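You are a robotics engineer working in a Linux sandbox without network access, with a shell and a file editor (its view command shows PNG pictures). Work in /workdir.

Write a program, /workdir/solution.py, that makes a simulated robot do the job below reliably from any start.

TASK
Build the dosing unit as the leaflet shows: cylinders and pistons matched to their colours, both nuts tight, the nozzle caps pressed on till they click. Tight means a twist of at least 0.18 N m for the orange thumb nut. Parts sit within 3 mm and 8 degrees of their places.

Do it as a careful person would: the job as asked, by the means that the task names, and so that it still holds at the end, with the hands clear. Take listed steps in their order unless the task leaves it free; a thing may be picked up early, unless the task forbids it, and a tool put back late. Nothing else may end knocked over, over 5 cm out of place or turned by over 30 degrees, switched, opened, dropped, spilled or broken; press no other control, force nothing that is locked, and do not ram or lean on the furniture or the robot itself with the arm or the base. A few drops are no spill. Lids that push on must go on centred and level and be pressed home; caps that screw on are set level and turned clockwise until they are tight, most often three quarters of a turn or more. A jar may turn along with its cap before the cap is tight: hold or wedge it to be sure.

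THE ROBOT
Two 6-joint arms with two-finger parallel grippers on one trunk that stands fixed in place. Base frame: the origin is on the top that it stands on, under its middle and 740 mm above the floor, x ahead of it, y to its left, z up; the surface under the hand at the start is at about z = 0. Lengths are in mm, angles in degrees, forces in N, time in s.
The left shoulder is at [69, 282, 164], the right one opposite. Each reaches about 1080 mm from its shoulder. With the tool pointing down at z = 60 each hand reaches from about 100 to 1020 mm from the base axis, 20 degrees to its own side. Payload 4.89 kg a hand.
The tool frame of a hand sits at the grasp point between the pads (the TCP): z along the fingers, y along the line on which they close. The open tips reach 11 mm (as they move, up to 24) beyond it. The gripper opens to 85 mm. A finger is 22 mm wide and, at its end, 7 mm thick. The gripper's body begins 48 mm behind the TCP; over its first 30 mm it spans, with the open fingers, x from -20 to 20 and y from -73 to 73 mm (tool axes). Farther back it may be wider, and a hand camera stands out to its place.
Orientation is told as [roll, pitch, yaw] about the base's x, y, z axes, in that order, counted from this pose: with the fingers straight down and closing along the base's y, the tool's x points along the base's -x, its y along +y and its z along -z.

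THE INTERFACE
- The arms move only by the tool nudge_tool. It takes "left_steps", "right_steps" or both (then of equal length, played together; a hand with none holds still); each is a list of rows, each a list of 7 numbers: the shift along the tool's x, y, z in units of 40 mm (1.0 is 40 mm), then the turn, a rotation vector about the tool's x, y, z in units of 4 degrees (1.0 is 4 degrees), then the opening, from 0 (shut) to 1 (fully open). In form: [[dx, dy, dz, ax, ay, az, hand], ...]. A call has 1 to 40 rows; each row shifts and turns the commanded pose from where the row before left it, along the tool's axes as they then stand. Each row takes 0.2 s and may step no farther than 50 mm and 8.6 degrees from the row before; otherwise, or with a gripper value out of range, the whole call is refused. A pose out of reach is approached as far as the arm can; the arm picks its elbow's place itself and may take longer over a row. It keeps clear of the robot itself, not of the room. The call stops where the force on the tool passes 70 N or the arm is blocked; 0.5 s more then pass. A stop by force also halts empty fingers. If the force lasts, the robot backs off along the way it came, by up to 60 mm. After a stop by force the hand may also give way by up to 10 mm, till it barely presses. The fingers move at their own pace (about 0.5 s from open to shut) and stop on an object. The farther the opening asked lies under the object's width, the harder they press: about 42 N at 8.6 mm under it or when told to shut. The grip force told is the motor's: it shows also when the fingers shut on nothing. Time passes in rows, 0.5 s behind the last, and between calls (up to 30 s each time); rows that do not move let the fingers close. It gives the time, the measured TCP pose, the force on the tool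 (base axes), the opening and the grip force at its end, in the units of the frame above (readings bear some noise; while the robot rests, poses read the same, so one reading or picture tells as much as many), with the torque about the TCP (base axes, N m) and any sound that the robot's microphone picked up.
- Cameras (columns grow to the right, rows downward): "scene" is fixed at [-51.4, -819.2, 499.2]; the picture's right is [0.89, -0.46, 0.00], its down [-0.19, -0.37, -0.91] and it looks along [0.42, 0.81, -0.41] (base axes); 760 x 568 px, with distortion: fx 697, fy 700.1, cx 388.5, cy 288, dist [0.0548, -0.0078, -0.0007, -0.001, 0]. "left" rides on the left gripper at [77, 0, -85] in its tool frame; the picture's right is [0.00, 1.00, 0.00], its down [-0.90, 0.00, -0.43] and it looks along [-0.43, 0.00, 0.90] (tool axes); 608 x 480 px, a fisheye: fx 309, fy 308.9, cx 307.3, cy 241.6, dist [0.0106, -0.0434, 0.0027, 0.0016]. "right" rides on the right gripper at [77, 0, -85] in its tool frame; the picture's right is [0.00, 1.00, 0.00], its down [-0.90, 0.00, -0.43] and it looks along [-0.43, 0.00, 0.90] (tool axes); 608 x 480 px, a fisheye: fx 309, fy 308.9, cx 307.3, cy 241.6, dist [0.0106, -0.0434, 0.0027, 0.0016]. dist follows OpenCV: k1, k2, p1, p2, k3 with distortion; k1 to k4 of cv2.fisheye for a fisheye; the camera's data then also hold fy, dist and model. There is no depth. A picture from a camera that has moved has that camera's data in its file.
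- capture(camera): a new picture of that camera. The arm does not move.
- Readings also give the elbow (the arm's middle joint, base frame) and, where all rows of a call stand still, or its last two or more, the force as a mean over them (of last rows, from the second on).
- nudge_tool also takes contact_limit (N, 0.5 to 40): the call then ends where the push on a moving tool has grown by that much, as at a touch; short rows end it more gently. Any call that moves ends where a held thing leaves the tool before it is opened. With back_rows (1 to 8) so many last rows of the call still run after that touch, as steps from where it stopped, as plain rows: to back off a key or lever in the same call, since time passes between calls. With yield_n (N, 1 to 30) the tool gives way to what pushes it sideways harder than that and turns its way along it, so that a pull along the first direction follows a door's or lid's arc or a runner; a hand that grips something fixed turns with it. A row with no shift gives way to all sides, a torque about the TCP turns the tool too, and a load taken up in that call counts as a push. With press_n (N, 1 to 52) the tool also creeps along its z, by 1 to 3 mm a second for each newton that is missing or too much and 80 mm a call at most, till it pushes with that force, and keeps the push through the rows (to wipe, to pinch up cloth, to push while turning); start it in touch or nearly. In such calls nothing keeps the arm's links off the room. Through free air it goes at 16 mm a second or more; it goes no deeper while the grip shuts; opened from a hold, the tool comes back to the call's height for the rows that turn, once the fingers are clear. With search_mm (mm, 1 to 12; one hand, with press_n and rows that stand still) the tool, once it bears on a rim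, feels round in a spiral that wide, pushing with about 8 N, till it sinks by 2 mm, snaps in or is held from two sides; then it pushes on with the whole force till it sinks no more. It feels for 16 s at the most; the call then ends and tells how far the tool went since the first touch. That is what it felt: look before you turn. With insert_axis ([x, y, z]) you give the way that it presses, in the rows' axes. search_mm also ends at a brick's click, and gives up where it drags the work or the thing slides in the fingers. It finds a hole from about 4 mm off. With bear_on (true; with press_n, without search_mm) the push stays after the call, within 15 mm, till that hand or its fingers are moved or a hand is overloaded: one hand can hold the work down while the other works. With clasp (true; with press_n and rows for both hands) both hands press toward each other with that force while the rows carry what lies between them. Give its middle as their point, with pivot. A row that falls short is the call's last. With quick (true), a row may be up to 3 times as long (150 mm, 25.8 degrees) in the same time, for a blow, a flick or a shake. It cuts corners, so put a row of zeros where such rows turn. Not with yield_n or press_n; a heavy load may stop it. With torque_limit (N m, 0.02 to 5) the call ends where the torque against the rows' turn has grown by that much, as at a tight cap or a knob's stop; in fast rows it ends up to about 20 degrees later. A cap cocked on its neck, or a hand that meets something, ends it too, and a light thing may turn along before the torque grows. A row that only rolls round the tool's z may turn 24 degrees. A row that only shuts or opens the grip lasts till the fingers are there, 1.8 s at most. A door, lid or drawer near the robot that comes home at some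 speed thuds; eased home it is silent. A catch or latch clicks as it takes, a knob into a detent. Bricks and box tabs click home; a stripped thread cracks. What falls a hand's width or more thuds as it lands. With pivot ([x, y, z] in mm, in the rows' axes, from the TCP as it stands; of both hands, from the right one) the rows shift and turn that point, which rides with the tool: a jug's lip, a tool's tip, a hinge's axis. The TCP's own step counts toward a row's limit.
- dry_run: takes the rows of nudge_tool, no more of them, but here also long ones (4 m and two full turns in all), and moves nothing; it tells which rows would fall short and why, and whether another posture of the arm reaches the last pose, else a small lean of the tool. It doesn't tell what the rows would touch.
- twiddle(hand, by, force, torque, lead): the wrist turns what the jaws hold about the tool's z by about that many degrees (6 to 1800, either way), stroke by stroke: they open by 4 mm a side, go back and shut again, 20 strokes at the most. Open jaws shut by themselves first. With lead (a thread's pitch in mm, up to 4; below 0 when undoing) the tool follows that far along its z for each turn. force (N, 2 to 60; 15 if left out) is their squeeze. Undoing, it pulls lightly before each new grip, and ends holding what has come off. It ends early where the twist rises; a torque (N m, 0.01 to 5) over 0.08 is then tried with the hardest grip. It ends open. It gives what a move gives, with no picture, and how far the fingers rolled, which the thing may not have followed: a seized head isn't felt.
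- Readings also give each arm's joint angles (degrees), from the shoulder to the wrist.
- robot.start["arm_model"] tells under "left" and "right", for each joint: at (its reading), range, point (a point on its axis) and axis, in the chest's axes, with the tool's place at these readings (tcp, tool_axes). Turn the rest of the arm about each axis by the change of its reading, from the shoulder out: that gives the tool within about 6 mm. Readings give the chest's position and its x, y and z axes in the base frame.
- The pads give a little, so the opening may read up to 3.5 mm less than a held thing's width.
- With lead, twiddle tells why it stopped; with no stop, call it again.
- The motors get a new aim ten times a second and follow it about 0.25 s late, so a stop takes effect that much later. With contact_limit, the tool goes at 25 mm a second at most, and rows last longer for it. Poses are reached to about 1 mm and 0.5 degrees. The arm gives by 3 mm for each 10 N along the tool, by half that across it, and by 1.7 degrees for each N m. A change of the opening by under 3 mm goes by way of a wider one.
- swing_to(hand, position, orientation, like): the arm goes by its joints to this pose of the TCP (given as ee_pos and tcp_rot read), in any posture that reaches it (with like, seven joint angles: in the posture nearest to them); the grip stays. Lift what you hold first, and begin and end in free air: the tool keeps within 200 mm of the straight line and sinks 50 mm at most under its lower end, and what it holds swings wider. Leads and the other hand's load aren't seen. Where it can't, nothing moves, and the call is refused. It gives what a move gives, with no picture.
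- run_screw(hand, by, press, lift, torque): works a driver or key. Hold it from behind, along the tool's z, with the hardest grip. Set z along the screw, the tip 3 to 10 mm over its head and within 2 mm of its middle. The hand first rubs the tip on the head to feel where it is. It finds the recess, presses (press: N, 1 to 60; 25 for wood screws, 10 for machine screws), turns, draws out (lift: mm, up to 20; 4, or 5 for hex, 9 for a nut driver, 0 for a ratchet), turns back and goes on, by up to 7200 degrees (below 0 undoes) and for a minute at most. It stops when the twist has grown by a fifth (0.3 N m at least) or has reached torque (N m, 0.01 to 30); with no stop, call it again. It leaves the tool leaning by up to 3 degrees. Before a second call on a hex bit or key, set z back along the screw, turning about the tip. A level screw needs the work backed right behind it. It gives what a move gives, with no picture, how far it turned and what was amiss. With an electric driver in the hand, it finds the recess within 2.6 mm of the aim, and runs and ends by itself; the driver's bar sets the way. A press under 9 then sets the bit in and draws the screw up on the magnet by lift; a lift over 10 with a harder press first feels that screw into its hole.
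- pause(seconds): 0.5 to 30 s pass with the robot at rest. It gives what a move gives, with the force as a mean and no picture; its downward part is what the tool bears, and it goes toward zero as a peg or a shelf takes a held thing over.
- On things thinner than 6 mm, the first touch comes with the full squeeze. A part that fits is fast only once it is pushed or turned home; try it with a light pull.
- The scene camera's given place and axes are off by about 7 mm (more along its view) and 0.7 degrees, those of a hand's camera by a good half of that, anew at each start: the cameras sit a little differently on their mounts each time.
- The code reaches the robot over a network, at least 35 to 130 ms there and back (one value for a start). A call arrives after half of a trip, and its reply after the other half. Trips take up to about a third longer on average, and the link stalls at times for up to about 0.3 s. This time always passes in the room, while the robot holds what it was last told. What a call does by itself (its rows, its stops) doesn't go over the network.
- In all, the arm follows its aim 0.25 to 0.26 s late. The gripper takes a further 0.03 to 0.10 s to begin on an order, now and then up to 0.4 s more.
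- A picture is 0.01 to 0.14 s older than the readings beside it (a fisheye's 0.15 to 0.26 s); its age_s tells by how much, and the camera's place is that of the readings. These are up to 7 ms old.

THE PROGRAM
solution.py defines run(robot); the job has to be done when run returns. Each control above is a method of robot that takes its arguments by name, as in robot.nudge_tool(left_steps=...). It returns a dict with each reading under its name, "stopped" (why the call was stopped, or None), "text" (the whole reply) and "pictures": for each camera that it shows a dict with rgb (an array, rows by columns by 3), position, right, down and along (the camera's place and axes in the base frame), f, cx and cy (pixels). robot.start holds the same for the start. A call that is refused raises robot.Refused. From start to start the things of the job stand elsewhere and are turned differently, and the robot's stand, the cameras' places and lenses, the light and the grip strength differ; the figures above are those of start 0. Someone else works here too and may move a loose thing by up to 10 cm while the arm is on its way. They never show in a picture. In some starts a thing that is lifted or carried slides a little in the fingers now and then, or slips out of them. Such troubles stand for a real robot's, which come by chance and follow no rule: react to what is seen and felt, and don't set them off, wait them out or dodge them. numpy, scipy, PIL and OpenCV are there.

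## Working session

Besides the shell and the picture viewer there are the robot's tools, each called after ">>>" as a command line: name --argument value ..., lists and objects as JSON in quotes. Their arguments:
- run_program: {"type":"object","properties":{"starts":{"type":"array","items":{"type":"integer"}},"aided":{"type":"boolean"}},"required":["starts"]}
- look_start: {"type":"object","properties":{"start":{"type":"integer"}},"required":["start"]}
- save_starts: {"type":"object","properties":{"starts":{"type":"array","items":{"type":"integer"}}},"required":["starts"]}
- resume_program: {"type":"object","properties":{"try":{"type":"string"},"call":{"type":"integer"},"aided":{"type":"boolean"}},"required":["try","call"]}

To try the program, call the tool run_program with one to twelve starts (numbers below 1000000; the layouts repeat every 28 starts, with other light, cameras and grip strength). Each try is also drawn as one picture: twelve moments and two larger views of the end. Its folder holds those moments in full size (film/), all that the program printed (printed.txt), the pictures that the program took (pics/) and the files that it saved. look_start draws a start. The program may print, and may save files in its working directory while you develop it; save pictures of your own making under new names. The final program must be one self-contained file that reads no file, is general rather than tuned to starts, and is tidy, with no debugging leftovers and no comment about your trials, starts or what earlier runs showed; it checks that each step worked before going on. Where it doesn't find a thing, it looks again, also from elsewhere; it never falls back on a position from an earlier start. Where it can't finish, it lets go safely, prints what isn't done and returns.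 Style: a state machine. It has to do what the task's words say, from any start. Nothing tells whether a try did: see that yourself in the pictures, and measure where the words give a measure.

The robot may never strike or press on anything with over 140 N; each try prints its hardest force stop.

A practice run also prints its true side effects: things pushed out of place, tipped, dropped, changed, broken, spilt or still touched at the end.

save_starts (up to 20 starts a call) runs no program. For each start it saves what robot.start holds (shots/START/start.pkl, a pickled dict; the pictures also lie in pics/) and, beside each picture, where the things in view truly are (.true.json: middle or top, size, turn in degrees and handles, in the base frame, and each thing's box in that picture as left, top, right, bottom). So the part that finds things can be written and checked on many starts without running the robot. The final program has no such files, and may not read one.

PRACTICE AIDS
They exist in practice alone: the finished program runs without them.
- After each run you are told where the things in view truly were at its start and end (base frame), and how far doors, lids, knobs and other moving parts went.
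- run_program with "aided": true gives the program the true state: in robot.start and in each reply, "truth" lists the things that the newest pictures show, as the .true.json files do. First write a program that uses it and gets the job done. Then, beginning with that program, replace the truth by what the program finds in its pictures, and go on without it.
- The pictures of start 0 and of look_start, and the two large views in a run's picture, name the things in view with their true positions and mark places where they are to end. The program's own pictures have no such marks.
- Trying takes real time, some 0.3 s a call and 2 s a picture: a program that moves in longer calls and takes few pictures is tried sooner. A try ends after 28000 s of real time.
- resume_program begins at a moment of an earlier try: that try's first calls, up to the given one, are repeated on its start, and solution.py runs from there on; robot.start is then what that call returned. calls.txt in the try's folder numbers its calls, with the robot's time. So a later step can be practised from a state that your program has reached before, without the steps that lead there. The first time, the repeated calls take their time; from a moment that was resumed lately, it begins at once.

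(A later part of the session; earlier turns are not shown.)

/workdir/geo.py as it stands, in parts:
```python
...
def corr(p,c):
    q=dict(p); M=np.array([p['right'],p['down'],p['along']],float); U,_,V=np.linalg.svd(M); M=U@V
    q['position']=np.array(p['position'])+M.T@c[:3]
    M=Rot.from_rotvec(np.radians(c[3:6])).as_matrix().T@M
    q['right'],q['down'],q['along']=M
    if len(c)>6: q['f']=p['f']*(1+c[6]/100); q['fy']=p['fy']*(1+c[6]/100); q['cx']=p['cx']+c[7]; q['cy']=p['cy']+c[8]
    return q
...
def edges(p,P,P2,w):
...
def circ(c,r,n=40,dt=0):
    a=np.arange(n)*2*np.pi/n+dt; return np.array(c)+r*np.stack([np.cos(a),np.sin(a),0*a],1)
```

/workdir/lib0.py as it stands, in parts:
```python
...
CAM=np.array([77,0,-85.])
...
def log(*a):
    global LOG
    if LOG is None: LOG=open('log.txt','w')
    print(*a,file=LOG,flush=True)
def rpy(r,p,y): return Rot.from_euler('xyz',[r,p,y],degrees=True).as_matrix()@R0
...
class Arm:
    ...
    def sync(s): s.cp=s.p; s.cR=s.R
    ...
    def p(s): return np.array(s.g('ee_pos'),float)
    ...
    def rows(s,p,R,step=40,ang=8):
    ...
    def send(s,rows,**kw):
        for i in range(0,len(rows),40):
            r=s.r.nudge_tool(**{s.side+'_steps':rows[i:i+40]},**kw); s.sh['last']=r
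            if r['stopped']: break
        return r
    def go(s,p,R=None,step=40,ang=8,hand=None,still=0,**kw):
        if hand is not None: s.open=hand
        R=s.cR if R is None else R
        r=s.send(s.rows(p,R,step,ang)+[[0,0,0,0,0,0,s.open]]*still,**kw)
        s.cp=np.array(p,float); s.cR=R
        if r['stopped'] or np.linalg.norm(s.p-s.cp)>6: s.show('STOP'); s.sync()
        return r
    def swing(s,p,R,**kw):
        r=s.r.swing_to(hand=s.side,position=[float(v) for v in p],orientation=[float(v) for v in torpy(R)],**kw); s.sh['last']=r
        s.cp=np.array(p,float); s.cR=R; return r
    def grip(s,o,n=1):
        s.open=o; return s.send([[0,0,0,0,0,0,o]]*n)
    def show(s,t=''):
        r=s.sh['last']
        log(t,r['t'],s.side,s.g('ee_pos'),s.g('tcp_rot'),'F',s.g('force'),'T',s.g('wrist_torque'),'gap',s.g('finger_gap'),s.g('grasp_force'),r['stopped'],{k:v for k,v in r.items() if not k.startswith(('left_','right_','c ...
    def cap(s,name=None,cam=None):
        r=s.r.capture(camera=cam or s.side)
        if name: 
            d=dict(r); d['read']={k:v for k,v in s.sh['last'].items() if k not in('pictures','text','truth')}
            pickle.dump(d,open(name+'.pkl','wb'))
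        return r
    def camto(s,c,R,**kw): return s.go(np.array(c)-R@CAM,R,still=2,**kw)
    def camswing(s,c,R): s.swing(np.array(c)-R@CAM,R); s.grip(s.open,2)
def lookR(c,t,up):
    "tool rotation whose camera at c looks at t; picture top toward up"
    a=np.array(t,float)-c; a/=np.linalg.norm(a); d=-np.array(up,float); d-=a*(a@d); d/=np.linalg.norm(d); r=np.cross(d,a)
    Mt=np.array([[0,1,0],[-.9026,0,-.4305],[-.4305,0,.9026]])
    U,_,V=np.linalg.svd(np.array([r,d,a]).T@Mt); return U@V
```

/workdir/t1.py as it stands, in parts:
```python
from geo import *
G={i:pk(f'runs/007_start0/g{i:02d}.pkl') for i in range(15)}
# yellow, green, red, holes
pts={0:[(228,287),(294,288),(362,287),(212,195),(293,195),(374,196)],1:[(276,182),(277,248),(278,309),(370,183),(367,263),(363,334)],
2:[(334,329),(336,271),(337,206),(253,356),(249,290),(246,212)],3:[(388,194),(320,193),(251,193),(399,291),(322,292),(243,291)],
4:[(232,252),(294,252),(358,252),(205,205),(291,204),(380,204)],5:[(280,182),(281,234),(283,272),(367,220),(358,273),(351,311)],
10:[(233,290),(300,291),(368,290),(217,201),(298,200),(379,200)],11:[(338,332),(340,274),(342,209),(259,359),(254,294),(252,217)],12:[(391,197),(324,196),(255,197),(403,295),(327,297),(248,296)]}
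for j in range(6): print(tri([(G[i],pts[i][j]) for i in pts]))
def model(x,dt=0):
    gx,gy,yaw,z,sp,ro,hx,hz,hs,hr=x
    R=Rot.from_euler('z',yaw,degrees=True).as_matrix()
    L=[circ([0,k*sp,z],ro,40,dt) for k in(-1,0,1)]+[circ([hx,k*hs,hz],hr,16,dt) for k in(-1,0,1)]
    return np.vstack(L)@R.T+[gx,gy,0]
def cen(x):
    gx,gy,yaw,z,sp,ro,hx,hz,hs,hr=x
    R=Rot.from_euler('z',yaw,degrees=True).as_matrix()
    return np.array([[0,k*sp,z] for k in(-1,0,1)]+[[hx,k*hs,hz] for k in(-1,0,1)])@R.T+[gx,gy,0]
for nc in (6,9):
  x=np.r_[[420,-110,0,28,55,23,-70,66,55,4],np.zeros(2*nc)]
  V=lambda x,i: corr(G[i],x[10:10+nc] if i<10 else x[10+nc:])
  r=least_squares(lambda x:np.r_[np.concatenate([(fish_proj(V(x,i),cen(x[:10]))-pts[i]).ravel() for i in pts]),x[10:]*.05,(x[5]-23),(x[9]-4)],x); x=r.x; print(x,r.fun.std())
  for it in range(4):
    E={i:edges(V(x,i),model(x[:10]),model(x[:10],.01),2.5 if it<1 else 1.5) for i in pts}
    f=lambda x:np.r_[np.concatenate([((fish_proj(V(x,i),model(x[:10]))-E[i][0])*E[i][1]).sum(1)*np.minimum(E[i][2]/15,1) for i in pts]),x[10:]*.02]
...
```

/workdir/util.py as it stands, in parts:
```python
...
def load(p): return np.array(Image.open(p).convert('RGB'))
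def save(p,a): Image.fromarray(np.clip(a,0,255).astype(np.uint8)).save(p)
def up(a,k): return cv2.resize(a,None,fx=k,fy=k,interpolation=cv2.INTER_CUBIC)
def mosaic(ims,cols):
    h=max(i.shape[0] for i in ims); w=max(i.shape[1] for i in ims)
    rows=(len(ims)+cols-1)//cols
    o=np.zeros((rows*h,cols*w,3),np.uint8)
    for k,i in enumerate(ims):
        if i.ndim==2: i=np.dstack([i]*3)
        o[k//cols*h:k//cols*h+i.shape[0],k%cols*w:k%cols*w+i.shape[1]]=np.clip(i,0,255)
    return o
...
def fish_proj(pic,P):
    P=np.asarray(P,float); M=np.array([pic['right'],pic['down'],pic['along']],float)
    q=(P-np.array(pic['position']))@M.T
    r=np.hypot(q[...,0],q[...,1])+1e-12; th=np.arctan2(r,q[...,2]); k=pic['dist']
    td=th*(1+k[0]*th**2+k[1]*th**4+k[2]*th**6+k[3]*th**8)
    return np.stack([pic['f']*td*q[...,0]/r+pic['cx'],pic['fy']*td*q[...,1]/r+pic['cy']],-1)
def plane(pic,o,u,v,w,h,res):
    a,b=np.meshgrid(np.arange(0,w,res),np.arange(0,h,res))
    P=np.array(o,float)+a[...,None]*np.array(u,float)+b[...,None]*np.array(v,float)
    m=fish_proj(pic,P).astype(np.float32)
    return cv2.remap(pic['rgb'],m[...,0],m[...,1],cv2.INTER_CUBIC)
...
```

```bash
cd /workdir; cat >> geo.py <<'E'
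def overlay(p,Ps,k=4,pad=15,box=None):
    u=fish_proj(p,Ps); lo=np.maximum(u.min(0)-pad,0).astype(int); hi=(u.max(0)+pad).astype(int)
    if box is not None: lo=np.array(box[:2]); hi=np.array(box[2:])
    im=up(p['rgb'][lo[1]:hi[1],lo[0]:hi[0]],k).copy()
    for q in (u-lo+.5)*k-.5: cv2.circle(im,(int(q[0]*16),int(q[1]*16)),12,(255,0,255),-1,cv2.LINE_AA,4)
    return im
E
sed -i 's/for it in range(4):/for it in range(8):/; s/2.5 if it<1 else 1.5/3.5 if it<4 else 1.5/; s/\[420,-110,0,28,55,23,-70,66,55,4\]/[425,-110,0,28,54,23,-68,64,54,2.4]/; s/(x\[9\]-4)\]/(x[9]-2.4),(x[3]-27.5)*10]/' t1.py
cat >> t1.py <<'E'
save('v/a.png',mosaic([overlay(V(x,i),model(x[:10]),4) for i in (0,10,3,12)],2))
E
python3 t1.py
```

```text
[ 426.671 -165.659   19.742]
[ 426.819 -110.007   19.609]
[427.082 -54.049  18.456]
[ 356.395 -165.999   60.725]
[ 356.471 -109.987   60.432]
[356.353 -53.98   60.086]
[ 424.842 -109.655   -0.277   27.472   53.411   23.     -67.498   65.513   53.904    2.4     -1.549    2.339    3.365   -0.358    0.318    0.112   -3.643
   -2.01     3.693   -0.591    0.108    0.538] 0.6846121302907338
[ 425.493 -109.144    0.288   27.539   53.766   23.237  -67.865   63.506   53.763    2.37    -1.854    3.441    3.914    0.013    0.509   -0.275   -7.507
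    2.532    4.65     0.601    0.952   -0.552]
[0.124 0.099 0.113 0.167 0.105 0.126 1.16  0.281 0.436] [0.146 0.242 0.273 0.323 0.372 0.371 1.273 0.478 0.424]
0 [-0.15   0.059]; 1 [0.048 0.017]; 2 [ 0.131 -0.065]; 3 [-0.208  0.052]; 4 [ 0.109 -0.073]; 5 [-0.04   0.031]; 10 [-1.77  -0.586]; 11 [-0.248  0.291]; 12 [ 0.487 -0.061]; 
[ 424.765 -109.595   -0.19    27.476   53.219   23.     -67.57    65.339   54.11     2.4     -1.742    1.616   -4.579   -0.657    0.099    0.054    3.42
   -1.419    0.744   -3.935   -3.687  -10.795   -0.152    0.223    0.479    6.287    0.266   -4.616] 0.6517717202802646
[ 425.51  -109.174    0.22    27.48    53.802   23.254  -67.856   63.513   53.791    2.398   -1.859    3.543    3.707    0.256   -0.157   -0.212    0.043
   -3.581   -1.171   -4.924    2.559   13.687    4.994    2.756   -0.633   -3.829   12.075  -22.086]
[0.125 0.1   0.114 0.131 0.106 0.119 0.866 0.123 0.702] [0.179 0.359 0.208 0.333 0.332 0.375 0.933 0.571 0.722]
0 [-0.16   0.054]; 1 [0.051 0.02 ]; 2 [ 0.117 -0.068]; 3 [-0.165  0.066]; 4 [ 0.114 -0.066]; 5 [-0.035  0.031]; 10 [-1.47  -0.858]; 11 [-0.035  0.081]; 12 [ 0.936 -0.526]; 
```

View /workdir/v/a.png

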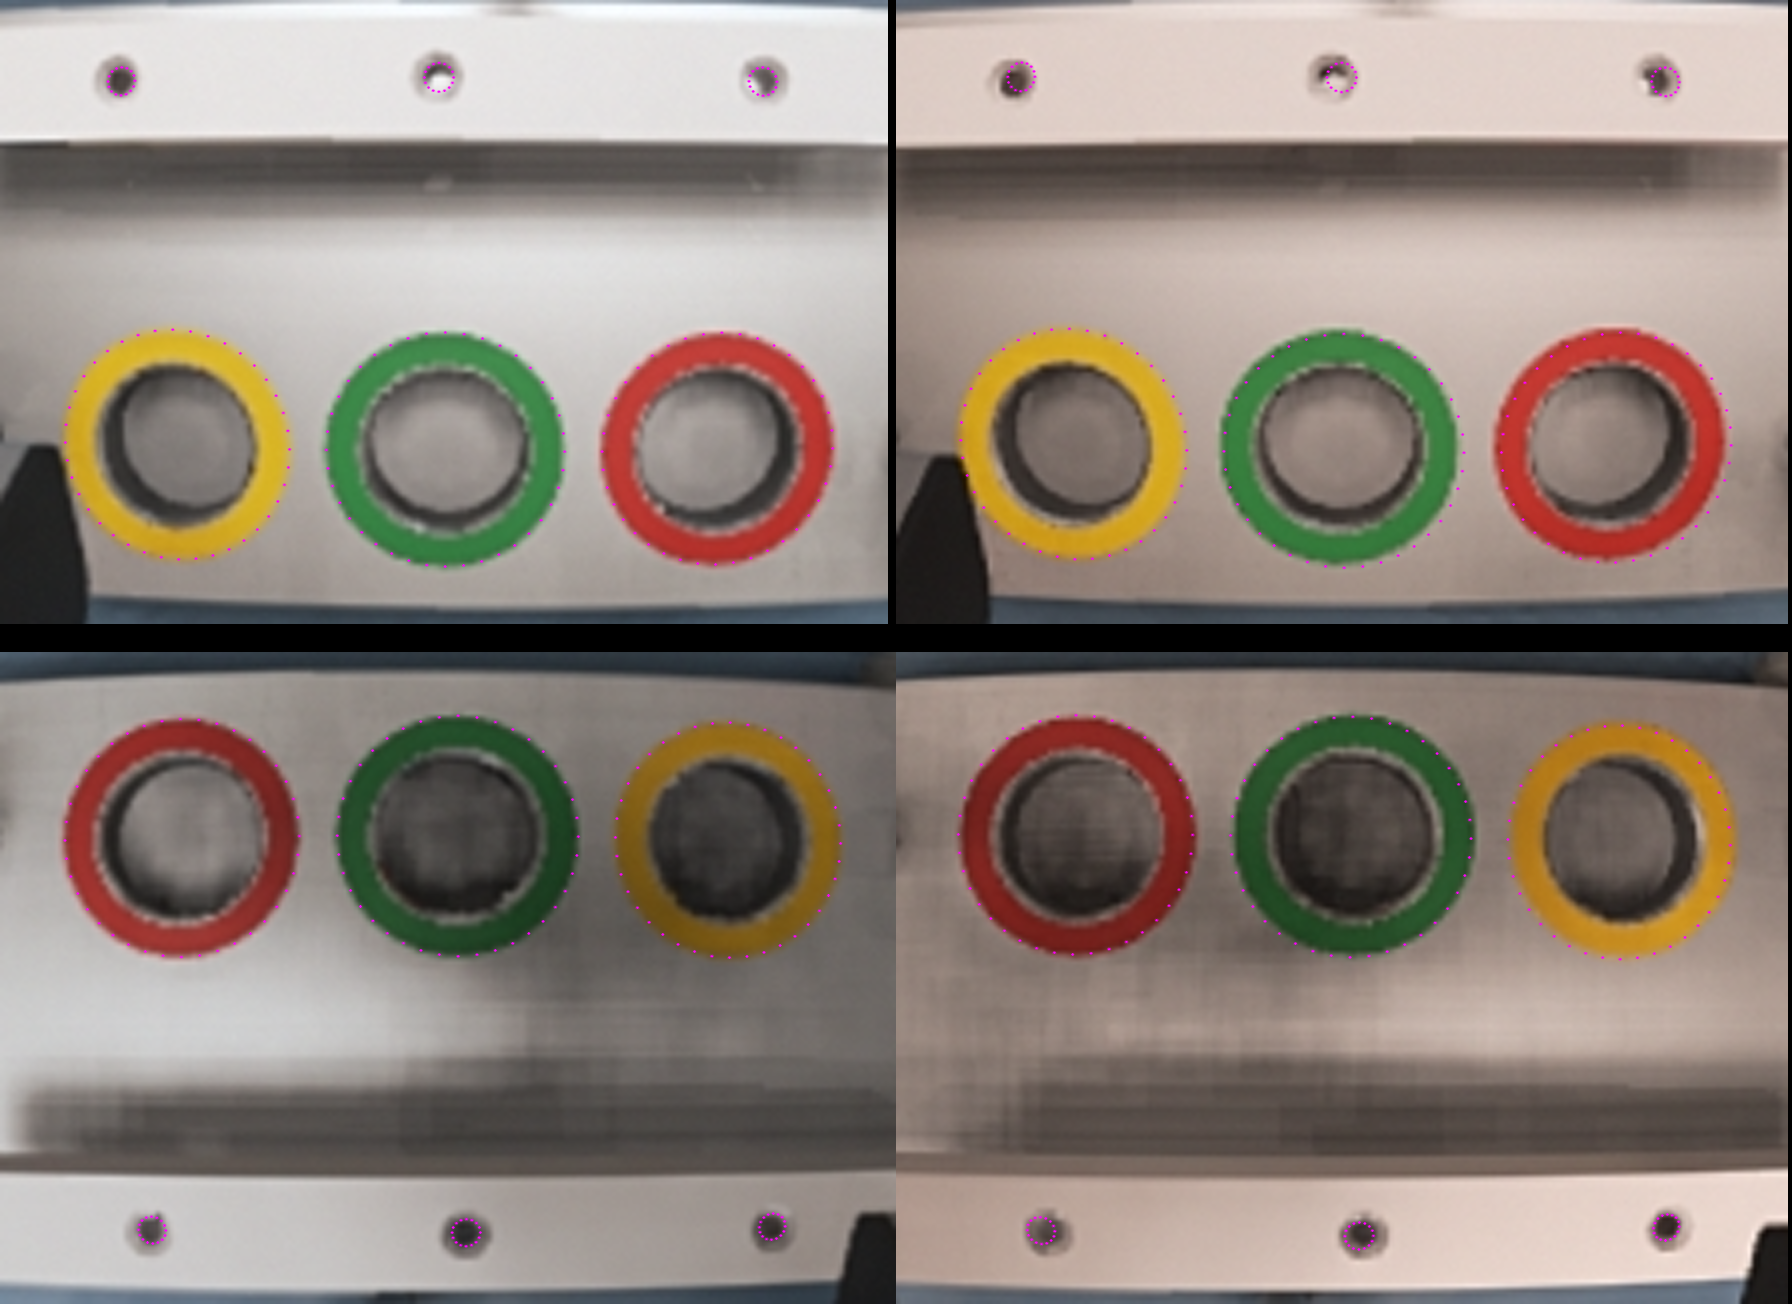

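```bash
cd /workdir; cat > t2.py <<'E'
exec(open('t1.py').read().split('for nc in')[0].replace('for j in range(6)','for j in range(0)'))
def model(x,dt=0):
    gx,gy,yaw,z,sp,ro,hx,hz,hs,hr=x
    R=Rot.from_euler('z',yaw,degrees=True).as_matrix()
    L=[circ([0,k*sp,z],ro,40,dt) for k in(-1,0,1)]
    return np.vstack(L)@R.T+[gx,gy,0]
for ids in ([0,1,2,3,4,5],[10,11,12]):
  for fix in (0,1):
    x=np.r_[[425,-110,0,28,54,23,-68,64,54,2.4],np.zeros(6)]
    V=lambda x,i: corr(G[i],x[10:])
    r=least_squares(lambda x:np.r_[np.concatenate([(fish_proj(V(x,i),cen(x[:10]))-pts[i]).ravel() for i in ids]),x[10:]*.05,(x[5]-23),(x[9]-2.4),(x[3]-27.5)*10],x); x=r.x
    for it in range(8):
        E={i:edges(V(x,i),model(x[:10]),model(x[:10],.01),3.5 if it<4 else 1.5) for i in ids}
        f=lambda x:np.r_[np.concatenate([((fish_proj(V(x,i),model(x[:10]))-E[i][0])*E[i][1]).sum(1)*np.minimum(E[i][2]/15,1) for i in ids]),x[10:]*.02,(x[4]-54)*10*fix,x[6:10]-[-68,64,54,2.4]]
        r=least_squares(f,x,loss='soft_l1',f_scale=.3); x=r.x
    print(x[:6],x[10:]); 
    for i in ids:
        rr=least_squares(lambda d:(((fish_proj(V(x,i),model(x[:10]))+d-E[i][0])*E[i][1]).sum(1))[:120],[0,0],loss='cauchy',f_scale=.3); print(i,rr.x,end='; ')
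    print()
  np.save(f'cal007_{ids[0]}.npy',x[10:])
for i in G:
    d=pickle.load(open(f'runs/007_start0/g{i:02d}.pkl','rb'))['read']; s='right' if i<10 else 'left'
    R=Rot.from_euler('xyz',d[s+'_tcp_rot'],degrees=True).as_matrix()@np.diag([-1,1,-1])
    print(i,R.T@(G[i]['position']-d[s+'_ee_pos']),R.T@G[i]['along'],R.T@G[i]['right'])
E
python3 t2.py
```

```text
[ 425.533 -109.166    0.146   27.391   53.869   23.281] [-1.055  3.482  3.7    0.031  0.336 -0.164]
0 [-0.166  0.014]; 1 [ 0.07  -0.013]; 2 [ 0.113 -0.012]; 3 [-0.054  0.037]; 4 [ 0.107 -0.062]; 5 [-0.084  0.044]; 
[ 425.591 -109.184    0.143   27.34    53.978   23.325] [-1.     3.529  3.274  0.047  0.323 -0.163]
0 [-0.166  0.012]; 1 [0.077 0.011]; 2 [0.104 0.012]; 3 [-0.048  0.001]; 4 [ 0.102 -0.084]; 5 [-0.08   0.054]; 
[ 425.642 -111.141   -0.853   25.494   54.532   23.607] [-3.351  0.219  2.192  0.075  0.089  0.88 ]
10 [ 0.005 -0.001]; 11 [-0.007 -0.008]; 12 [-0.004 -0.002]; 
[ 425.019 -111.728   -1.92    23.515   54.032   23.399] [-2.765 -0.458  6.381 -0.047 -0.035  1.945]
10 [-0.064  0.007]; 11 [ 0.061 -0.077]; 12 [0.    0.065]; 
0 [ 76.335   0.723 -83.989] [-0.431  0.001  0.902] [ 0.001  1.    -0.   ]
1 [ 76.309  -0.372 -84.087] [-0.431  0.     0.903] [0.001 1.    0.   ]
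2 [ 77.091   0.453 -83.694] [-0.43   0.001  0.903] [ 0.002  1.    -0.   ]
3 [ 77.076  -0.928 -83.751] [-0.43  -0.001  0.903] [0.    1.    0.001]
4 [ 76.567   0.659 -84.054] [-0.43   0.001  0.903] [ 0.001  1.    -0.001]
5 [ 76.588  -0.457 -83.65 ] [-0.43   0.     0.903] [0.001 1.    0.   ]
6 [ 76.021   0.661 -84.075] [-0.43   0.     0.903] [0.001 1.    0.   ]
7 [ 75.9     0.44  -84.071] [-0.43   0.001  0.903] [0.001 1.    0.   ]
8 [ 76.182   0.727 -84.73 ] [-0.431 -0.001  0.902] [0.001 1.    0.001]
9 [ 76.088  -0.349 -85.202] [-0.431 -0.001  0.903] [0.    1.    0.001]
10 [ 76.281  -0.616 -84.647] [-0.431  0.     0.902] [ 0.001  1.    -0.   ]
11 [ 76.228   0.587 -84.4  ] [-0.43   0.001  0.903] [ 0.  1. -0.]
12 [ 77.51    0.8   -84.309] [-0.431 -0.     0.903] [0.    1.    0.001]
13 [ 76.282  -0.615 -84.831] [-0.43  -0.     0.903] [0. 1. 0.]
14 [ 76.528  -0.864 -83.956] [-0.43  -0.     0.903] [-0.  1.  0.]
```

```bash
cd /workdir; cat >> geo.py <<'E'
MT=np.array([[0,1,0],[-.9026,0,-.4305],[-.4305,0,.9026]]); MT/=np.linalg.norm(MT,axis=1,keepdims=True)
def toolR(rot): return Rot.from_euler('xyz',rot,degrees=True).as_matrix()@np.diag([-1,1,-1])
def pkr(f,mode=1):
    D=pickle.load(open(f,'rb')); s=list(D['pictures'])[0]; p=dict(D['pictures'][s]); d=D['read']
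    R=toolR(d[s+'_tcp_rot'])
    if mode==2:
        U,_,V=np.linalg.svd(np.array([p['right'],p['down'],p['along']]).T@MT); R=U@V
    if mode:
        p['position']=np.array(d[s+'_ee_pos'])+R@[77,0,-85]; p['right'],p['down'],p['along']=MT@R.T
    p['tcp']=np.array(d[s+'_ee_pos']); p['R']=R; p['read']=d; p['side']=s
    return p
E
cat > t3.py <<'E'
exec(open('t2.py').read().split('for ids in')[0])
for mode in (1,2):
    G={i:pkr(f'runs/007_start0/g{i:02d}.pkl',mode) for i in range(15)}
    ids=list(pts)
    x=np.r_[[425,-110,0,28,54,23,-68,64,54,2.4],np.zeros(12)]
    V=lambda x,i: corr(G[i],x[10:16] if i<10 else x[16:])
    r=least_squares(lambda x:np.r_[np.concatenate([(fish_proj(V(x,i),cen(x[:10]))-pts[i]).ravel() for i in ids]),x[10:]*.05,(x[5]-23),(x[9]-2.4),(x[3]-27.5)*10],x); x=r.x
    for it in range(8):
        E={i:edges(V(x,i),model(x[:10]),model(x[:10],.01),3.5 if it<4 else 1.5) for i in ids}
        f=lambda x:np.r_[np.concatenate([((fish_proj(V(x,i),model(x[:10]))-E[i][0])*E[i][1]).sum(1)*np.minimum(E[i][2]/15,1) for i in ids]),x[10:]*.02,x[6:10]-[-68,64,54,2.4]]
        r=least_squares(f,x,loss='soft_l1',f_scale=.3); x=r.x
    print(x[:6],x[10:]); 
    for i in ids:
        rr=least_squares(lambda d:(((fish_proj(V(x,i),model(x[:10]))+d-E[i][0])*E[i][1]).sum(1))[:120],[0,0],loss='cauchy',f_scale=.3); print(i,rr.x,end='; ')
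    print()
    np.save(f'cal007_m{mode}.npy',x[10:])
E
python3 t3.py
```

```text
[ 425.053 -109.752    0.403   28.256   54.01    23.354] [-1.905  3.013  3.513 -0.041  0.54  -0.501 -3.539  0.617  2.136  0.096  0.147 -0.315]
0 [-0.256  0.076]; 1 [-0.032  0.141]; 2 [ 0.105 -0.061]; 3 [ 0.362 -0.105]; 4 [-0.127 -0.133]; 5 [-0.07   0.062]; 10 [ 0.131 -0.088]; 11 [ 0.005 -0.111]; 12 [-0.149  0.185]; 
[ 425.114 -109.68     0.389   28.089   54.02    23.36 ] [-1.654  3.082  3.614 -0.027  0.477 -0.437 -3.278  0.635  2.213  0.118  0.089 -0.294]
0 [-0.325  0.17 ]; 1 [0.013 0.116]; 2 [ 0.103 -0.108]; 3 [ 0.323 -0.111]; 4 [-0.111 -0.166]; 5 [-0.053  0.116]; 10 [ 0.082 -0.108]; 11 [ 0.052 -0.111]; 12 [-0.146  0.206]; 
```

```bash
cd /workdir; cat >> geo.py <<'E'
def grid(p,o,u,v,a0,a1,b0,b1,res,tick=10):
    u=np.array(u,float); v=np.array(v,float)
    im=plane(p,np.array(o)+a0*u+b0*v,u,v,a1-a0,b1-b0,res).copy(); ov=im.copy()
    for a in np.arange(np.ceil(a0/tick)*tick,a1,tick):
        x=int(round((a-a0)/res)); cv2.line(ov,(x,0),(x,9999),(255,0,255),1); cv2.putText(im,'%g'%a,(x+1,10),0,.33,(255,255,0),1); cv2.putText(ov,'%g'%a,(x+1,10),0,.33,(255,255,0),1)
    for b in np.arange(np.ceil(b0/tick)*tick,b1,tick):
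        y=int(round((b-b0)/res)); cv2.line(ov,(0,y),(9999,y),(255,0,255),1); cv2.putText(im,'%g'%b,(1,y-1),0,.33,(255,255,0),1); cv2.putText(ov,'%g'%b,(1,y-1),0,.33,(255,255,0),1)
    return (im*.7+ov*.3).astype(np.uint8)
def side(p,c,ax,w,h0,h1,res,tick=5):
    ax=np.array(ax,float); d=np.array(c)-p['position']; u=np.cross(d,ax); u/=np.linalg.norm(u)
    return grid(p,c,u,-ax,-w,w,-h1,-h0,res,tick)
E
cat > t4.py <<'E'
from geo import *
c=np.load('cal007_m1.npy'); G={i:corr(pkr(f'runs/007_start0/g{i:02d}.pkl'),c[:6] if i<10 else c[6:]) for i in range(15)}
a=grid(G[0],[425,-110,28],[0,1,0],[1,0,0],-135,135,-100,45,.3)
b=grid(G[0],[425,-110,64],[0,1,0],[1,0,0],-135,135,-100,45,.3)
d=grid(G[7],[261,-53,20],[np.sin(np.radians(-4))*-1,np.cos(np.radians(4)),0],[np.cos(np.radians(4)),-np.sin(np.radians(4)),0],-135,135,-35,35,.3)
e=grid(G[13],[470,68,8],[np.sin(np.radians(32)),np.cos(np.radians(32)),0],[np.cos(np.radians(32)),-np.sin(np.radians(32)),0],-40,40,-15,15,.1,5)
f=side(G[14],[425,-12,0],[0,0,1],25,10,125,.25,10); g=side(G[13],[425,-12,0],[0,0,1],25,10,125,.25,10); h=side(G[6],[425,-208,0],[0,0,1],25,10,125,.25,10); i=side(G[10],[425,-208,0],[0,0,1],25,10,125,.25,10)
save('v/a.png',np.vstack([mosaic([a,b],2),mosaic([mosaic([d,e],1),mosaic([f,g,h,i],4)],2)[:,:1800]]))
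E
python3 t4.py
```

```text
(no output)
```

View /workdir/v/a.png

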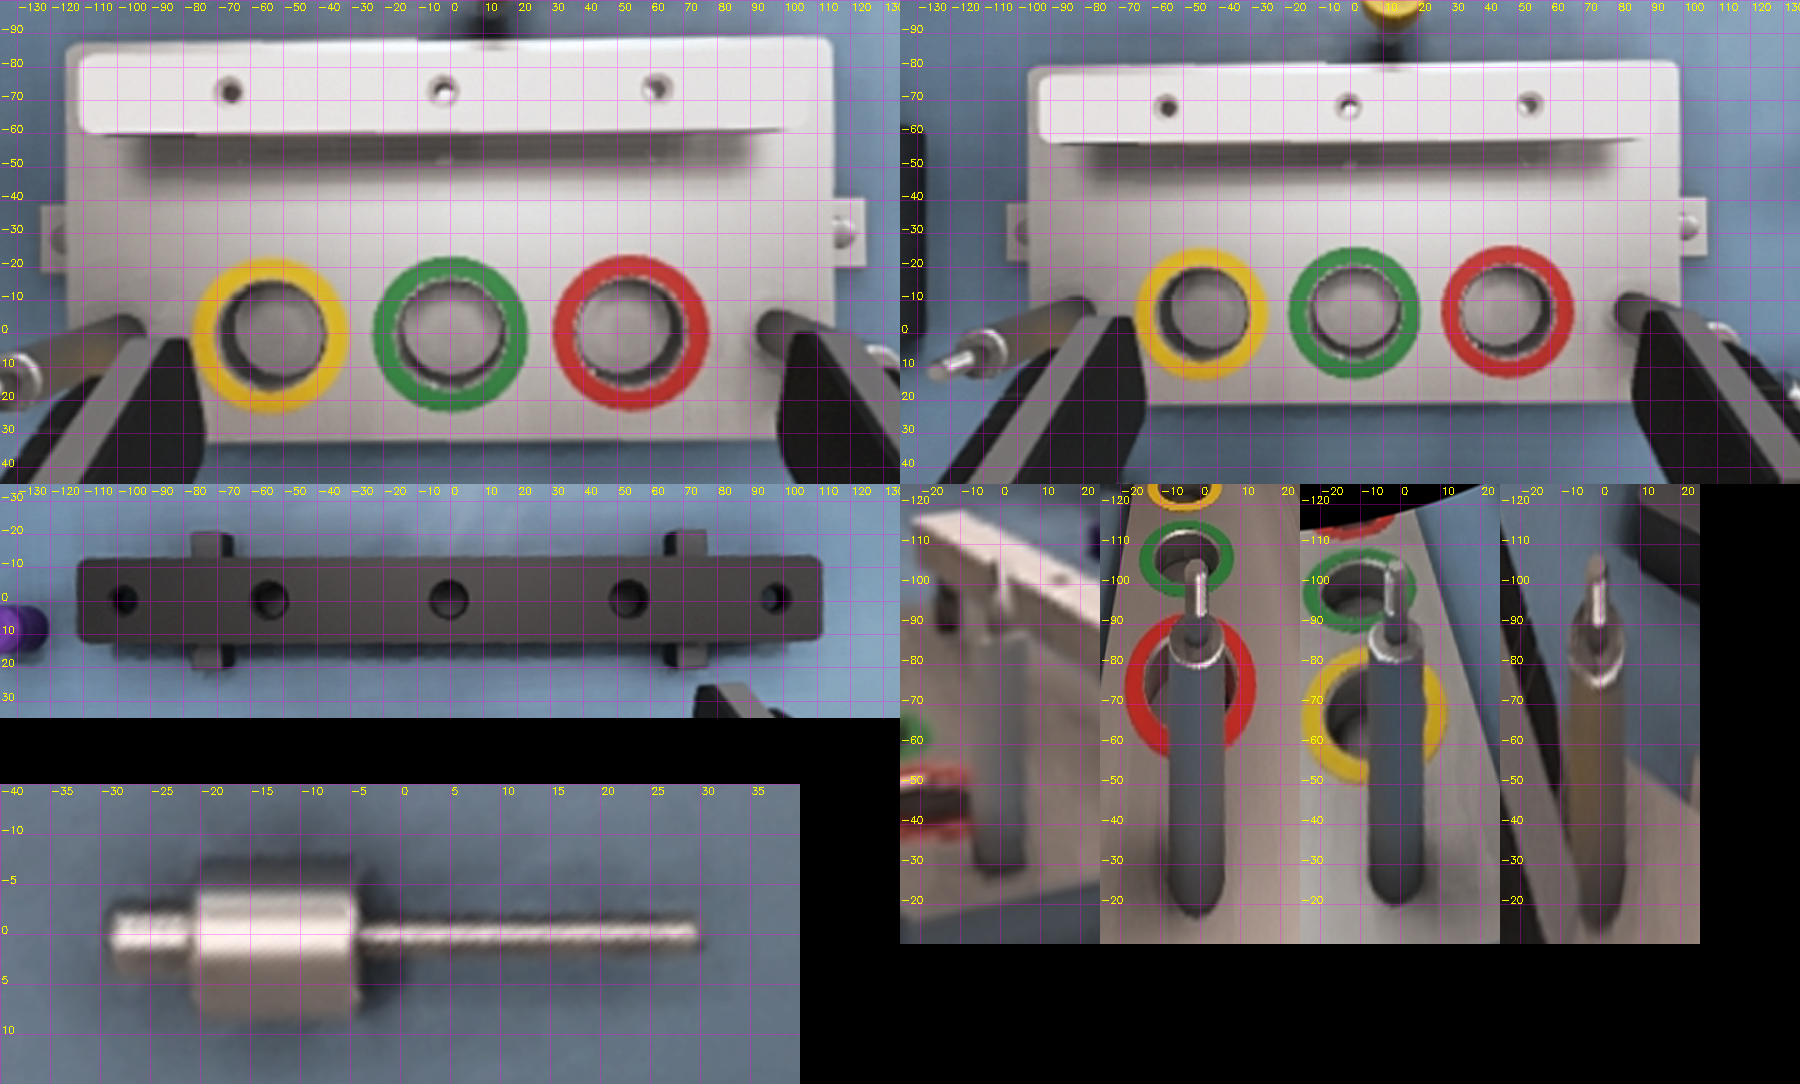

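```bash
cd /workdir; cat > t5.py <<'E'
from geo import *
for i in range(20):
    f=f'runs/007_start0/g{i:02d}.pkl'; a=pkr(f,0); b=pkr(f,1); c=pkr(f,2)
    print(i,b['tcp'],a['position']-b['position'],Rot.from_matrix(c['R']@b['R'].T).as_rotvec(degrees=True))
for i in [0,28,5,33,61,13,41,69]:
    d=pickle.load(open(f'shots/{i}/start.pkl','rb'))
    print(i,[d['pictures'][s]['position']-(np.array(d[s+'_ee_pos'])+toolR(d[s+'_tcp_rot'])@[77,0,-85]) for s in('left','right')],[np.array(d['arm_model'][s]['tcp'])+d['chest position']-d[s+'_ee_pos'] for s in('left','right')],d['chest position'])
E
python3 t5.py
```

```text
0 [ 415.2 -100.   160.8] [ 0.19   0.724 -1.194] [ 0.029 -0.047  0.052]
1 [ 388.5 -115.   169.3] [ 0.456  0.451 -1.019] [-0.     0.009  0.054]
2 [388.7 -84.4 169.6] [ 0.558  0.398 -1.204] [ 0.047 -0.023  0.098]
3 [ 374.  -100.5  165. ] [ 0.467  0.929 -1.159] [ 0.038 -0.039  0.037]
4 [351.9 -99.6 160.6] [ 0.604  0.66  -0.846] [0.034 0.03  0.038]
5 [ 386.3 -200.5  172.6] [ 0.57   0.806 -1.107] [-0.012 -0.032  0.067]
6 [ 433.  -349.9   99.9] [ 0.488  0.665 -1.253] [0.018 0.016 0.043]
7 [292.7 -52.6  99.7] [ 0.597  0.436 -1.311] [0.033 0.019 0.077]
8 [191.7 -45.7 231.8] [ 0.14   0.713 -0.862] [ 0.002 -0.032  0.076]
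9 [170.  -86.  241.3] [ 0.456  0.164 -0.871] [ 0.002 -0.001  0.089]
10 [ 415.  -100.1  160.6] [ 0.508 -0.619 -0.617] [ 0.014 -0.041  0.03 ]
11 [388.1 -84.3 169.7] [ 0.652 -0.608 -0.712] [ 0.011 -0.033  0.019]
12 [374.  -99.7 164.8] [ 0.701 -0.8   -0.497] [0.025 0.009 0.036]
13 [468.4  90.   81.5] [ 0.599 -0.616 -0.429] [-0.001  0.021  0.016]
14 [619.9 312.6 156.4] [ 0.86  -1.064 -0.434] [-0.003 -0.004  0.023]
15 [350.2 200.2 349.8] [ 0.8   -0.697 -0.299] [ 0.052 -0.019  0.081]
16 [350.2 200.2 349.8] [ 0.8   -0.697 -0.299] [ 0.052 -0.019  0.081]
17 [350.2 200.2 349.8] [ 0.8   -0.697 -0.299] [ 0.049 -0.019  0.081]
18 [350.2 200.2 349.8] [ 0.8   -0.697 -0.299] [ 0.049 -0.019  0.081]
19 [350.2 200.2 349.8] [ 0.8   -0.697 -0.299] [ 0.052 -0.019  0.081]
0 [array([ 1.1, -0.8, -0.6]), array([ 0.6,  0.7, -1.2])] [array([ 0.2,  0.1, -0.2]), array([ 0.1,  0.2, -0.2])] [0.0, 0.2, 163.9]
28 [array([-0.1,  0.6, -0.7]), array([-0.5, -0.6, -1.1])] [array([0.1, 0.1, 0. ]), array([ 0. , -0. , -0.1])] [0.0, 0.1, 163.9]
5 [array([ 0.9,  0.3, -0.6]), array([-0.1,  0.7, -1.1])] [array([0. , 0. , 0.3]), array([0.2, 0. , 0.3])] [0.1, 0.0, 164.2]
33 [array([-0.4, -0.1, -0.4]), array([ 0.3, -0.7, -1. ])] [array([0.1, 0.3, 0. ]), array([-0.1,  0.3,  0. ])] [0.0, 0.2, 163.9]
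61 [array([ 1.1,  0.3, -0.8]), array([ 0.2,  0.6, -1.1])] [array([ 0.2,  0.3, -0.3]), array([ 0.2,  0.2, -0.1])] [0.1, 0.2, 163.8]
13 [array([-0.9,  0. , -0.6]), array([ 0.1, -1. , -1.4])] [array([ 0.1,  0. , -0.1]), array([-0.1,  0.1,  0. ])] [0.0, -0.0, 163.9]
41 [array([ 0.4,  0.5, -0.2]), array([-0.6, -0.4, -1.2])] [array([-0.1,  0. ,  0.2]), array([-0.1, -0.2,  0. ])] [-0.1, -0.0, 164.0]
69 [array([-0.8, -0.3, -0.5]), array([ 0.7, -0.8, -1. ])] [array([0. , 0.1, 0. ]), array([ 0.1, -0.1,  0. ])] [0.1, -0.0, 164.0]
```

```bash
cd /workdir; cat lib0.py > solution.py; cat >> solution.py <<'E'
def run(robot):
    t0=time.time()
    sh={'last':robot.start}
    L=Arm(robot,'left',sh); A=Arm(robot,'right',sh)
    def settle(a,p,tol=.35):
        for i in range(6):
            e=a.p-p
            if np.hypot(*e[:2])<tol: break
            a.go(np.array(p)+[0,0,(.5 if i%2==0 else 0)])
        a.show('settle%d'%i)
    A.go([450,-120,330])
    c=np.array([450,130,360.]); L.camswing(c,lookR(c,(450,-120,360),(0,0,1)))
    k=0
    for yaw,o in [(0,.3),(90,.3),(90,1),(90,0),(90,.55)]:
        A.go([450,-120,330],rpy(0,0,yaw),hand=o,still=3); A.show('grip'); L.cap('s%d'%k); k+=1
    L.swing([400,250,300],rpy(0,0,90))
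    for o in (0,.25,.45):
        A.go([150,-150,120],hand=o); A.go([150,-150,32],still=1); A.go([150,-150,12],contact_limit=4,step=1); A.show('table'); A.go([150,-150,60])
    A.go([300,-300,250])
    def observe(a,b,name,p):
        "a shows its part at p, b looks"
        b.cap(name+'_o'); a.cap(name+'_s')
    def pick(a,xy,z,o,yaw,name):
        a.go([*xy,200],rpy(0,0,yaw),hand=o); a.go([*xy,z+60],still=2); a.cap(name+'_h'); a.go([*xy,z],step=10,still=1); settle(a,[*xy,z]); a.cap(name+'_p')
        a.grip(0,1); a.show('closed'); a.go([*xy,200],step=20); a.show('lifted')
    def place(a,xy,z0,z1,yaw,o,name,lim=15):
        a.go([*xy,200],rpy(0,0,yaw)); a.go([*xy,z0],step=15,still=2); settle(a,[*xy,z0]); a.cap(name+'_t')
        a.go([*xy,z1],step=2,contact_limit=lim); a.show('down')
        a.grip(o,1); a.show('open'); a.go([*xy,200],step=20)
    # cylinders by the left
    c=np.array([425,-330,150.]); A.camswing(c,lookR(c,(425,-110,80),(0,0,1)))
    for n,xy,y in [('y',(361,113),-164),('g',(452,236),-110),('r',(413,143),-56)]:
        pick(L,xy,62,.5,0 if n!='y' else 45,'cyl'+n)
        if n=='g':
            L.go([425,-110,200],rpy(0,0,0)); L.go([425,-110,135],still=2); L.cap('cyl_s'); A.cap('cyl_o')
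        if n=='y': A.swing([300,-350,250],rpy(0,0,0))
        place(L,(425,y),62+28+6,62+8,-90,.48,'cyl'+n)
        if n=='y': L.go([400,150,250]); A.camswing(c,lookR(c,(425,-110,80),(0,0,1)))
        if n=='g': A.swing([300,-350,250],rpy(0,0,0))
    L.go([400,250,250])
    for n,xy,y,yaw in [('y',(319,-96),-164,0),('g',(460,-323),-110,0),('r',(464,-208),-56,0)]:
        pick(A,xy,73,.4,yaw,'pis'+n)
        if n=='g':
            c=np.array([425,110,170.]); L.camswing(c,lookR(c,(425,-110,120),(0,0,1)))
            A.go([425,-110,200],rpy(0,0,0)); A.go([425,-110,160],still=2); A.cap('pis_s'); L.cap('pis_o'); L.swing([400,250,250],rpy(0,0,0))
        place(A,(425,y),73+70+6,73+10,90,.4,'pis'+n)
    c=np.array([330,-110,220.]); A.camto(c,lookR(c,(425,-110,70),(-1,0,0))); A.cap('done3')
    log(time.time()-t0)
E
```

```text
(no output)
```

>>> run_program --starts '[0]'

```text
start 0: the program crashed; ended at 2 s after 2 calls; force stops 0; side effects: none; picture: runs/008_start0/film.png
truly, at the start (base frame, mm): red pump cylinder middle [413.0, 143.0, 28.0], turned 10.0 degrees; red piston middle [464.0, -208.0, 36.0], turned -49.0 degrees; filling nozzle middle [470.0, 68.0, 8.0], turned -32.0 degrees; green pump cylinder middle [452.0, 236.0, 28.0], turned -98.0 degrees; green piston middle [460.0, -323.0, 36.0], turned -48.0 degrees; filling nozzle middle [508.0, -222.0, 8.0], turned -155.0 degrees; yellow pump cylinder middle [361.0, 113.0, 28.0], turned 168.0 degrees; yellow piston middle [319.0, -96.0, 36.0], turned -144.0 degrees; filling nozzle middle [527.0, -12.0, 8.0], turned 11.0 degrees; black drive bar middle [261.0, -53.0, 16.0], turned -94.0 degrees; purple nozzle cap middle [212.0, -337.0, 8.0], turned -159.0 degrees; purple nozzle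 cap middle [514.0, -382.0, 8.0], turned -43.0 degrees; purple nozzle cap middle [259.0, -194.0, 8.0], turned -135.0 degrees; orange thumb nut middle [271.0, 162.0, 9.0], turned 87.0 degrees; orange thumb nut middle [339.0, 227.0, 9.0], turned -152.0 degrees; leaflet middle [636.0, -110.0, 133.0], turned -90.0 degrees
truly, at the end (base frame, mm): red pump cylinder middle [413.0, 143.0, 28.0], turned 10.0 degrees; red piston middle [464.0, -208.0, 36.0], turned -49.0 degrees; filling nozzle middle [470.0, 68.0, 8.0], turned -32.0 degrees; green pump cylinder middle [452.0, 236.0, 28.0], turned -98.0 degrees; green piston middle [460.0, -323.0, 36.0], turned -48.0 degrees; filling nozzle middle [508.0, -222.0, 8.0], turned -155.0 degrees; yellow pump cylinder middle [361.0, 113.0, 28.0], turned 168.0 degrees; yellow piston middle [319.0, -96.0, 36.0], turned -144.0 degrees; filling nozzle middle [527.0, -12.0, 8.0], turned 11.0 degrees; black drive bar middle [261.0, -53.0, 16.0], turned -94.0 degrees; purple nozzle cap middle [212.0, -337.0, 8.0], turned -159.0 degrees; purple nozzle cap middle [514.0, -382.0, 8.0], turned -43.0 degrees; purple nozzle cap middle [259.0, -194.0, 8.0], turned -135.0 degrees; orange thumb nut middle [271.0, 162.0, 9.0], turned 87.0 degrees; orange thumb nut middle [339.0, 227.0, 9.0], turned -152.0 degrees; leaflet middle [636.0, -110.0, 133.0], turned -90.0 degrees
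Traceback (most recent call last):
  File "solution.py", line 75, in run
    c=np.array([450,130,360.]); L.camswing(c,lookR(c,(450,-120,360),(0,0,1)))
                                ~~~~~~~~~~^^^^^^^^^^^^^^^^^^^^^^^^^^^^^^^^^^^
  File "solution.py", line 58, in camswing
    def camswing(s,c,R): s.swing(np.array(c)-R@CAM,R); s.grip(s.open,2)
                         ~~~~~~~^^^^^^^^^^^^^^^^^^^^^
  File "solution.py", line 44, in swing
    r=s.r.swing_to(hand=s.side,position=[float(v) for v in p],orientation=[float(v) for v in torpy(R)],**kw); s.sh['last']=r
Refused: it found no way there; nothing moved
```

```bash
cd /workdir; d=$(ls -d runs/* | tail -1); echo $d; cut -c1-260 $d/log.txt | grep -v -e lifted -e ^open
```

```text
runs/008_start0cut: runs/008_start0/log.txt: No such file or directory
```

```bash
cd /workdir; cat > t6.py <<'E'
from geo import *
for st in (0,2):
  d=pickle.load(open(f'shots/{st}/start.pkl','rb'))
  for s in('left','right'):
    m=d['arm_model'][s]; P=np.array(m['point']+[m['tcp']]); A=np.array(m['axis']+m['tool_axes'])
    for j in range(7):
        if j==2: continue
        R=Rot.from_rotvec(-np.radians(m['at'][j])*A[j]/np.linalg.norm(A[j])).as_matrix()
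        P[j+1:]=(P[j+1:]-P[j])@R.T+P[j]; A[j+1:]=A[j+1:]@R.T
    if st==0: print(s); print(np.hstack([P,A[:8]])); print(A[7:])
    else: print(P.round(1).tolist())
E
python3 t6.py
```

```text
left
[[ 60.    420.      0.      0.      0.     -1.   ]
 [ 60.037 282.025   0.     -0.      1.      0.   ]
 [ 60.037 282.025   0.      0.      0.      0.   ]
 [ 59.979 413.024 425.008  -0.      1.      0.   ]
 [ 59.895 413.007 817.007   0.     -1.     -0.   ]
 [ 59.917 285.955 817.007   1.      0.      0.   ]
 [159.917 185.956 816.987  -0.      1.     -0.   ]
 [159.918  43.856 816.987  -1.     -0.     -0.   ]]
[[-1. -0. -0.]
 [ 0. -0. -1.]
 [ 0. -1.  0.]]
right
[[  60.    -420.       0.       0.       0.       1.   ]
 [  60.024 -282.045    0.       0.       1.       0.   ]
 [  60.024 -282.045    0.       0.       0.       0.   ]
 [  60.028 -413.014  425.01     0.       1.      -0.   ]
 [  59.991 -413.046  816.977   -0.      -1.      -0.   ]
 [  60.005 -285.995  816.977   -1.       0.       0.   ]
 [ 160.049 -185.999  816.935    0.       1.      -0.   ]
 [ 160.055  -43.899  816.935   -1.       0.      -0.   ]]
[[-1.  0. -0.]
 [-0.  0.  1.]
 [ 0.  1. -0.]]
[[60.0, 420.0, 0.0], [60.0, 282.0, 0.0], [60.0, 282.0, 0.0], [60.0, 413.0, 425.0], [60.0, 413.0, 817.0], [60.0, 286.0, 817.0], [160.0, 186.1, 817.0], [160.1, 44.0, 817.0]]
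[[60.0, -420.0, 0.0], [60.0, -281.9, 0.0], [60.0, -281.9, 0.0], [59.9, -413.0, 425.0], [59.9, -413.0, 817.1], [59.9, -286.0, 817.1], [159.9, -186.0, 817.0], [159.9, -43.9, 817.0]]
```

```bash
cd /workdir; cat >> lib0.py <<'E'
def rx(a): c,s=np.cos(a),np.sin(a); return np.array([[1,0,0],[0,c,-s],[0,s,c]])
def ry(a): c,s=np.cos(a),np.sin(a); return np.array([[c,0,s],[0,1,0],[-s,0,c]])
def rz(a): c,s=np.cos(a),np.sin(a); return np.array([[c,-s,0],[s,c,0],[0,0,1]])
def fk(side,q):
    M=np.diag([1,1. if side=='right' else -1,1]); q=np.radians(q); a=q[1]+q[2]-q[3]
    w=ry(q[1])@[0,0,425]+ry(q[1]+q[2])@[0,0,392]+ry(a)@[100,134,0]
    R=rz(q[0])@ry(a)@rx(-q[4])@ry(q[5])@np.array([[-1,0,0],[0,0,1],[0,1,0.]])
    return M@([60,-420,164]+rz(q[0])@w+242*R[:,2]),M@R@M
def ik(side,p,R):
    M=np.diag([1,1. if side=='right' else -1,1]); R=M@R@M; W=M@p-242*R[:,2]-[60,-420,164]
    q1=np.arctan2(W[1],W[0])-np.arcsin(134/np.hypot(*W[:2])); W=rz(-q1)@W; R=rz(-q1)@R
    q5=np.arccos(R[1,2]); a=np.arctan2(-R[0,2],-R[2,2]); e=ry(a)[:,0]; W=W-100*e
    q3=np.arccos((W[0]**2+W[2]**2-425**2-392**2)/(2*425*392)); q2=np.arctan2(W[0],W[2])-np.arctan2(392*np.sin(q3),425+392*np.cos(q3))
    return np.degrees([q1,q2,q3,q2+q3-a,q5,np.arctan2(e@R[:,1],-e@R[:,0])])
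def jgo(s,p,R):
    q0=ik(s.side,s.cp,s.cR); q1=ik(s.side,np.array(p,float),R); rows=[]
    n=int(np.ceil(max(np.abs(q1-q0).max()/6,np.linalg.norm(np.array(p)-s.cp)/35,1)))
    for k in range(1,n+1):
        a,b=fk(s.side,q0+(q1-q0)*k/n); rows+=s.rows(a,b,49,8.5); s.cp,s.cR=a,b
    r=s.send(rows+[[0,0,0,0,0,0,s.open]]*2)
    if r['stopped'] or np.linalg.norm(s.p-s.cp)>6: s.show('JSTOP %s %s'%(p,q1)); s.sync()
    return r
Arm.jgo=jgo
Arm.swing=lambda s,p,R: s.jgo(p,R)
Arm.camswing=lambda s,c,R: s.jgo(np.array(c)-R@CAM,R)
E
python3 - <<'E'
exec(open('lib0.py').read())
print(ik('left',np.array([401.3, 532.5, 300.9]),rpy(0,0,0)),fk('left',[-40.1, -21.8, 114.2, 92.3, 90.0, -40.2]))
print(ik('right',np.array([300.0, -300.1, 299.8]),rpy(0,0,-150)))
for s,c,t in [('left',(450,110,400),(450,-120,360)),('right',(425,-330,170),(425,-110,90)),('left',(425,110,200),(425,-110,130))]:
  for up in (1,-1):
    c=np.array(c,float); R=lookR(c,t,(0,0,up)); print(s,up,c-R@CAM,ik(s,c-R@CAM,R))
E
python3 - <<'E'
s=open('/workdir/solution.py').read(); s=s[s.index('def run'):]
s=s.replace("c=np.array([450,130,360.]); L.camswing(c,lookR(c,(450,-120,360),(0,0,1)))","c=np.array([450,120,400.]); L.camswing(c,lookR(c,(450,-120,360),(0,0,-1)))")
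s=s.replace("c=np.array([425,-330,150.]); A.camswing(c,lookR(c,(425,-110,80),(0,0,1)))","c=np.array([425,-330,170.])").replace("(425,-110,80),(0,0,1)","(425,-110,90),(0,0,-1)").replace("c=np.array([425,110,170.]); L.camswing(c,lookR(c,(425,-110,120),(0,0,1)))","c=np.array([425,110,200.]); L.camswing(c,lookR(c,(425,-110,130),(0,0,-1)))")
s=s.replace("a.go([*xy,200],rpy(0,0,yaw),hand=o)","a.open=o; a.jgo([*xy,200],rpy(0,0,yaw))").replace("a.go([*xy,200],rpy(0,0,yaw));","a.jgo([*xy,200],rpy(0,0,yaw));").replace("L.swing([400,250,300],rpy(0,0,90))","L.swing([400,250,300],rpy(0,0,0))")
open('/workdir/solution.py','w').write(open('/workdir/lib0.py').read()+s)
E
```

```text
[-40.14 -21.86 114.13  92.27  90.   -40.14] (array([401.34, 532.25, 300.02]), array([[-1.,  0., -0.],
       [ 0.,  1., -0.],
       [ 0., -0., -1.]]))
[ -3.42 -37.3  121.48  84.18  90.   146.58]
left 1 [450.     7.39 348.75] [   6.54   31.95  103.37  293.19   16.91 -113.03]
left -1 [450.    -3.88 413.6 ] [ 12.87  -7.   106.12 116.54  37.34 -68.46]
right 1 [ 425.   -237.99  101.53] [-30.41  29.02 127.35  55.57  30.86  -9.3 ]
right -1 [ 425.   -215.5   163.38] [ -15.99  -10.87  134.89  108.87   47.62 -111.89]
left 1 [425.    15.28 135.33] [   4.78   52.63  108.73  310.21    9.18 -121.48]
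left -1 [425.    -4.67 198.05] [ 16.53   3.51 126.82 147.22  45.62 -66.54]
```

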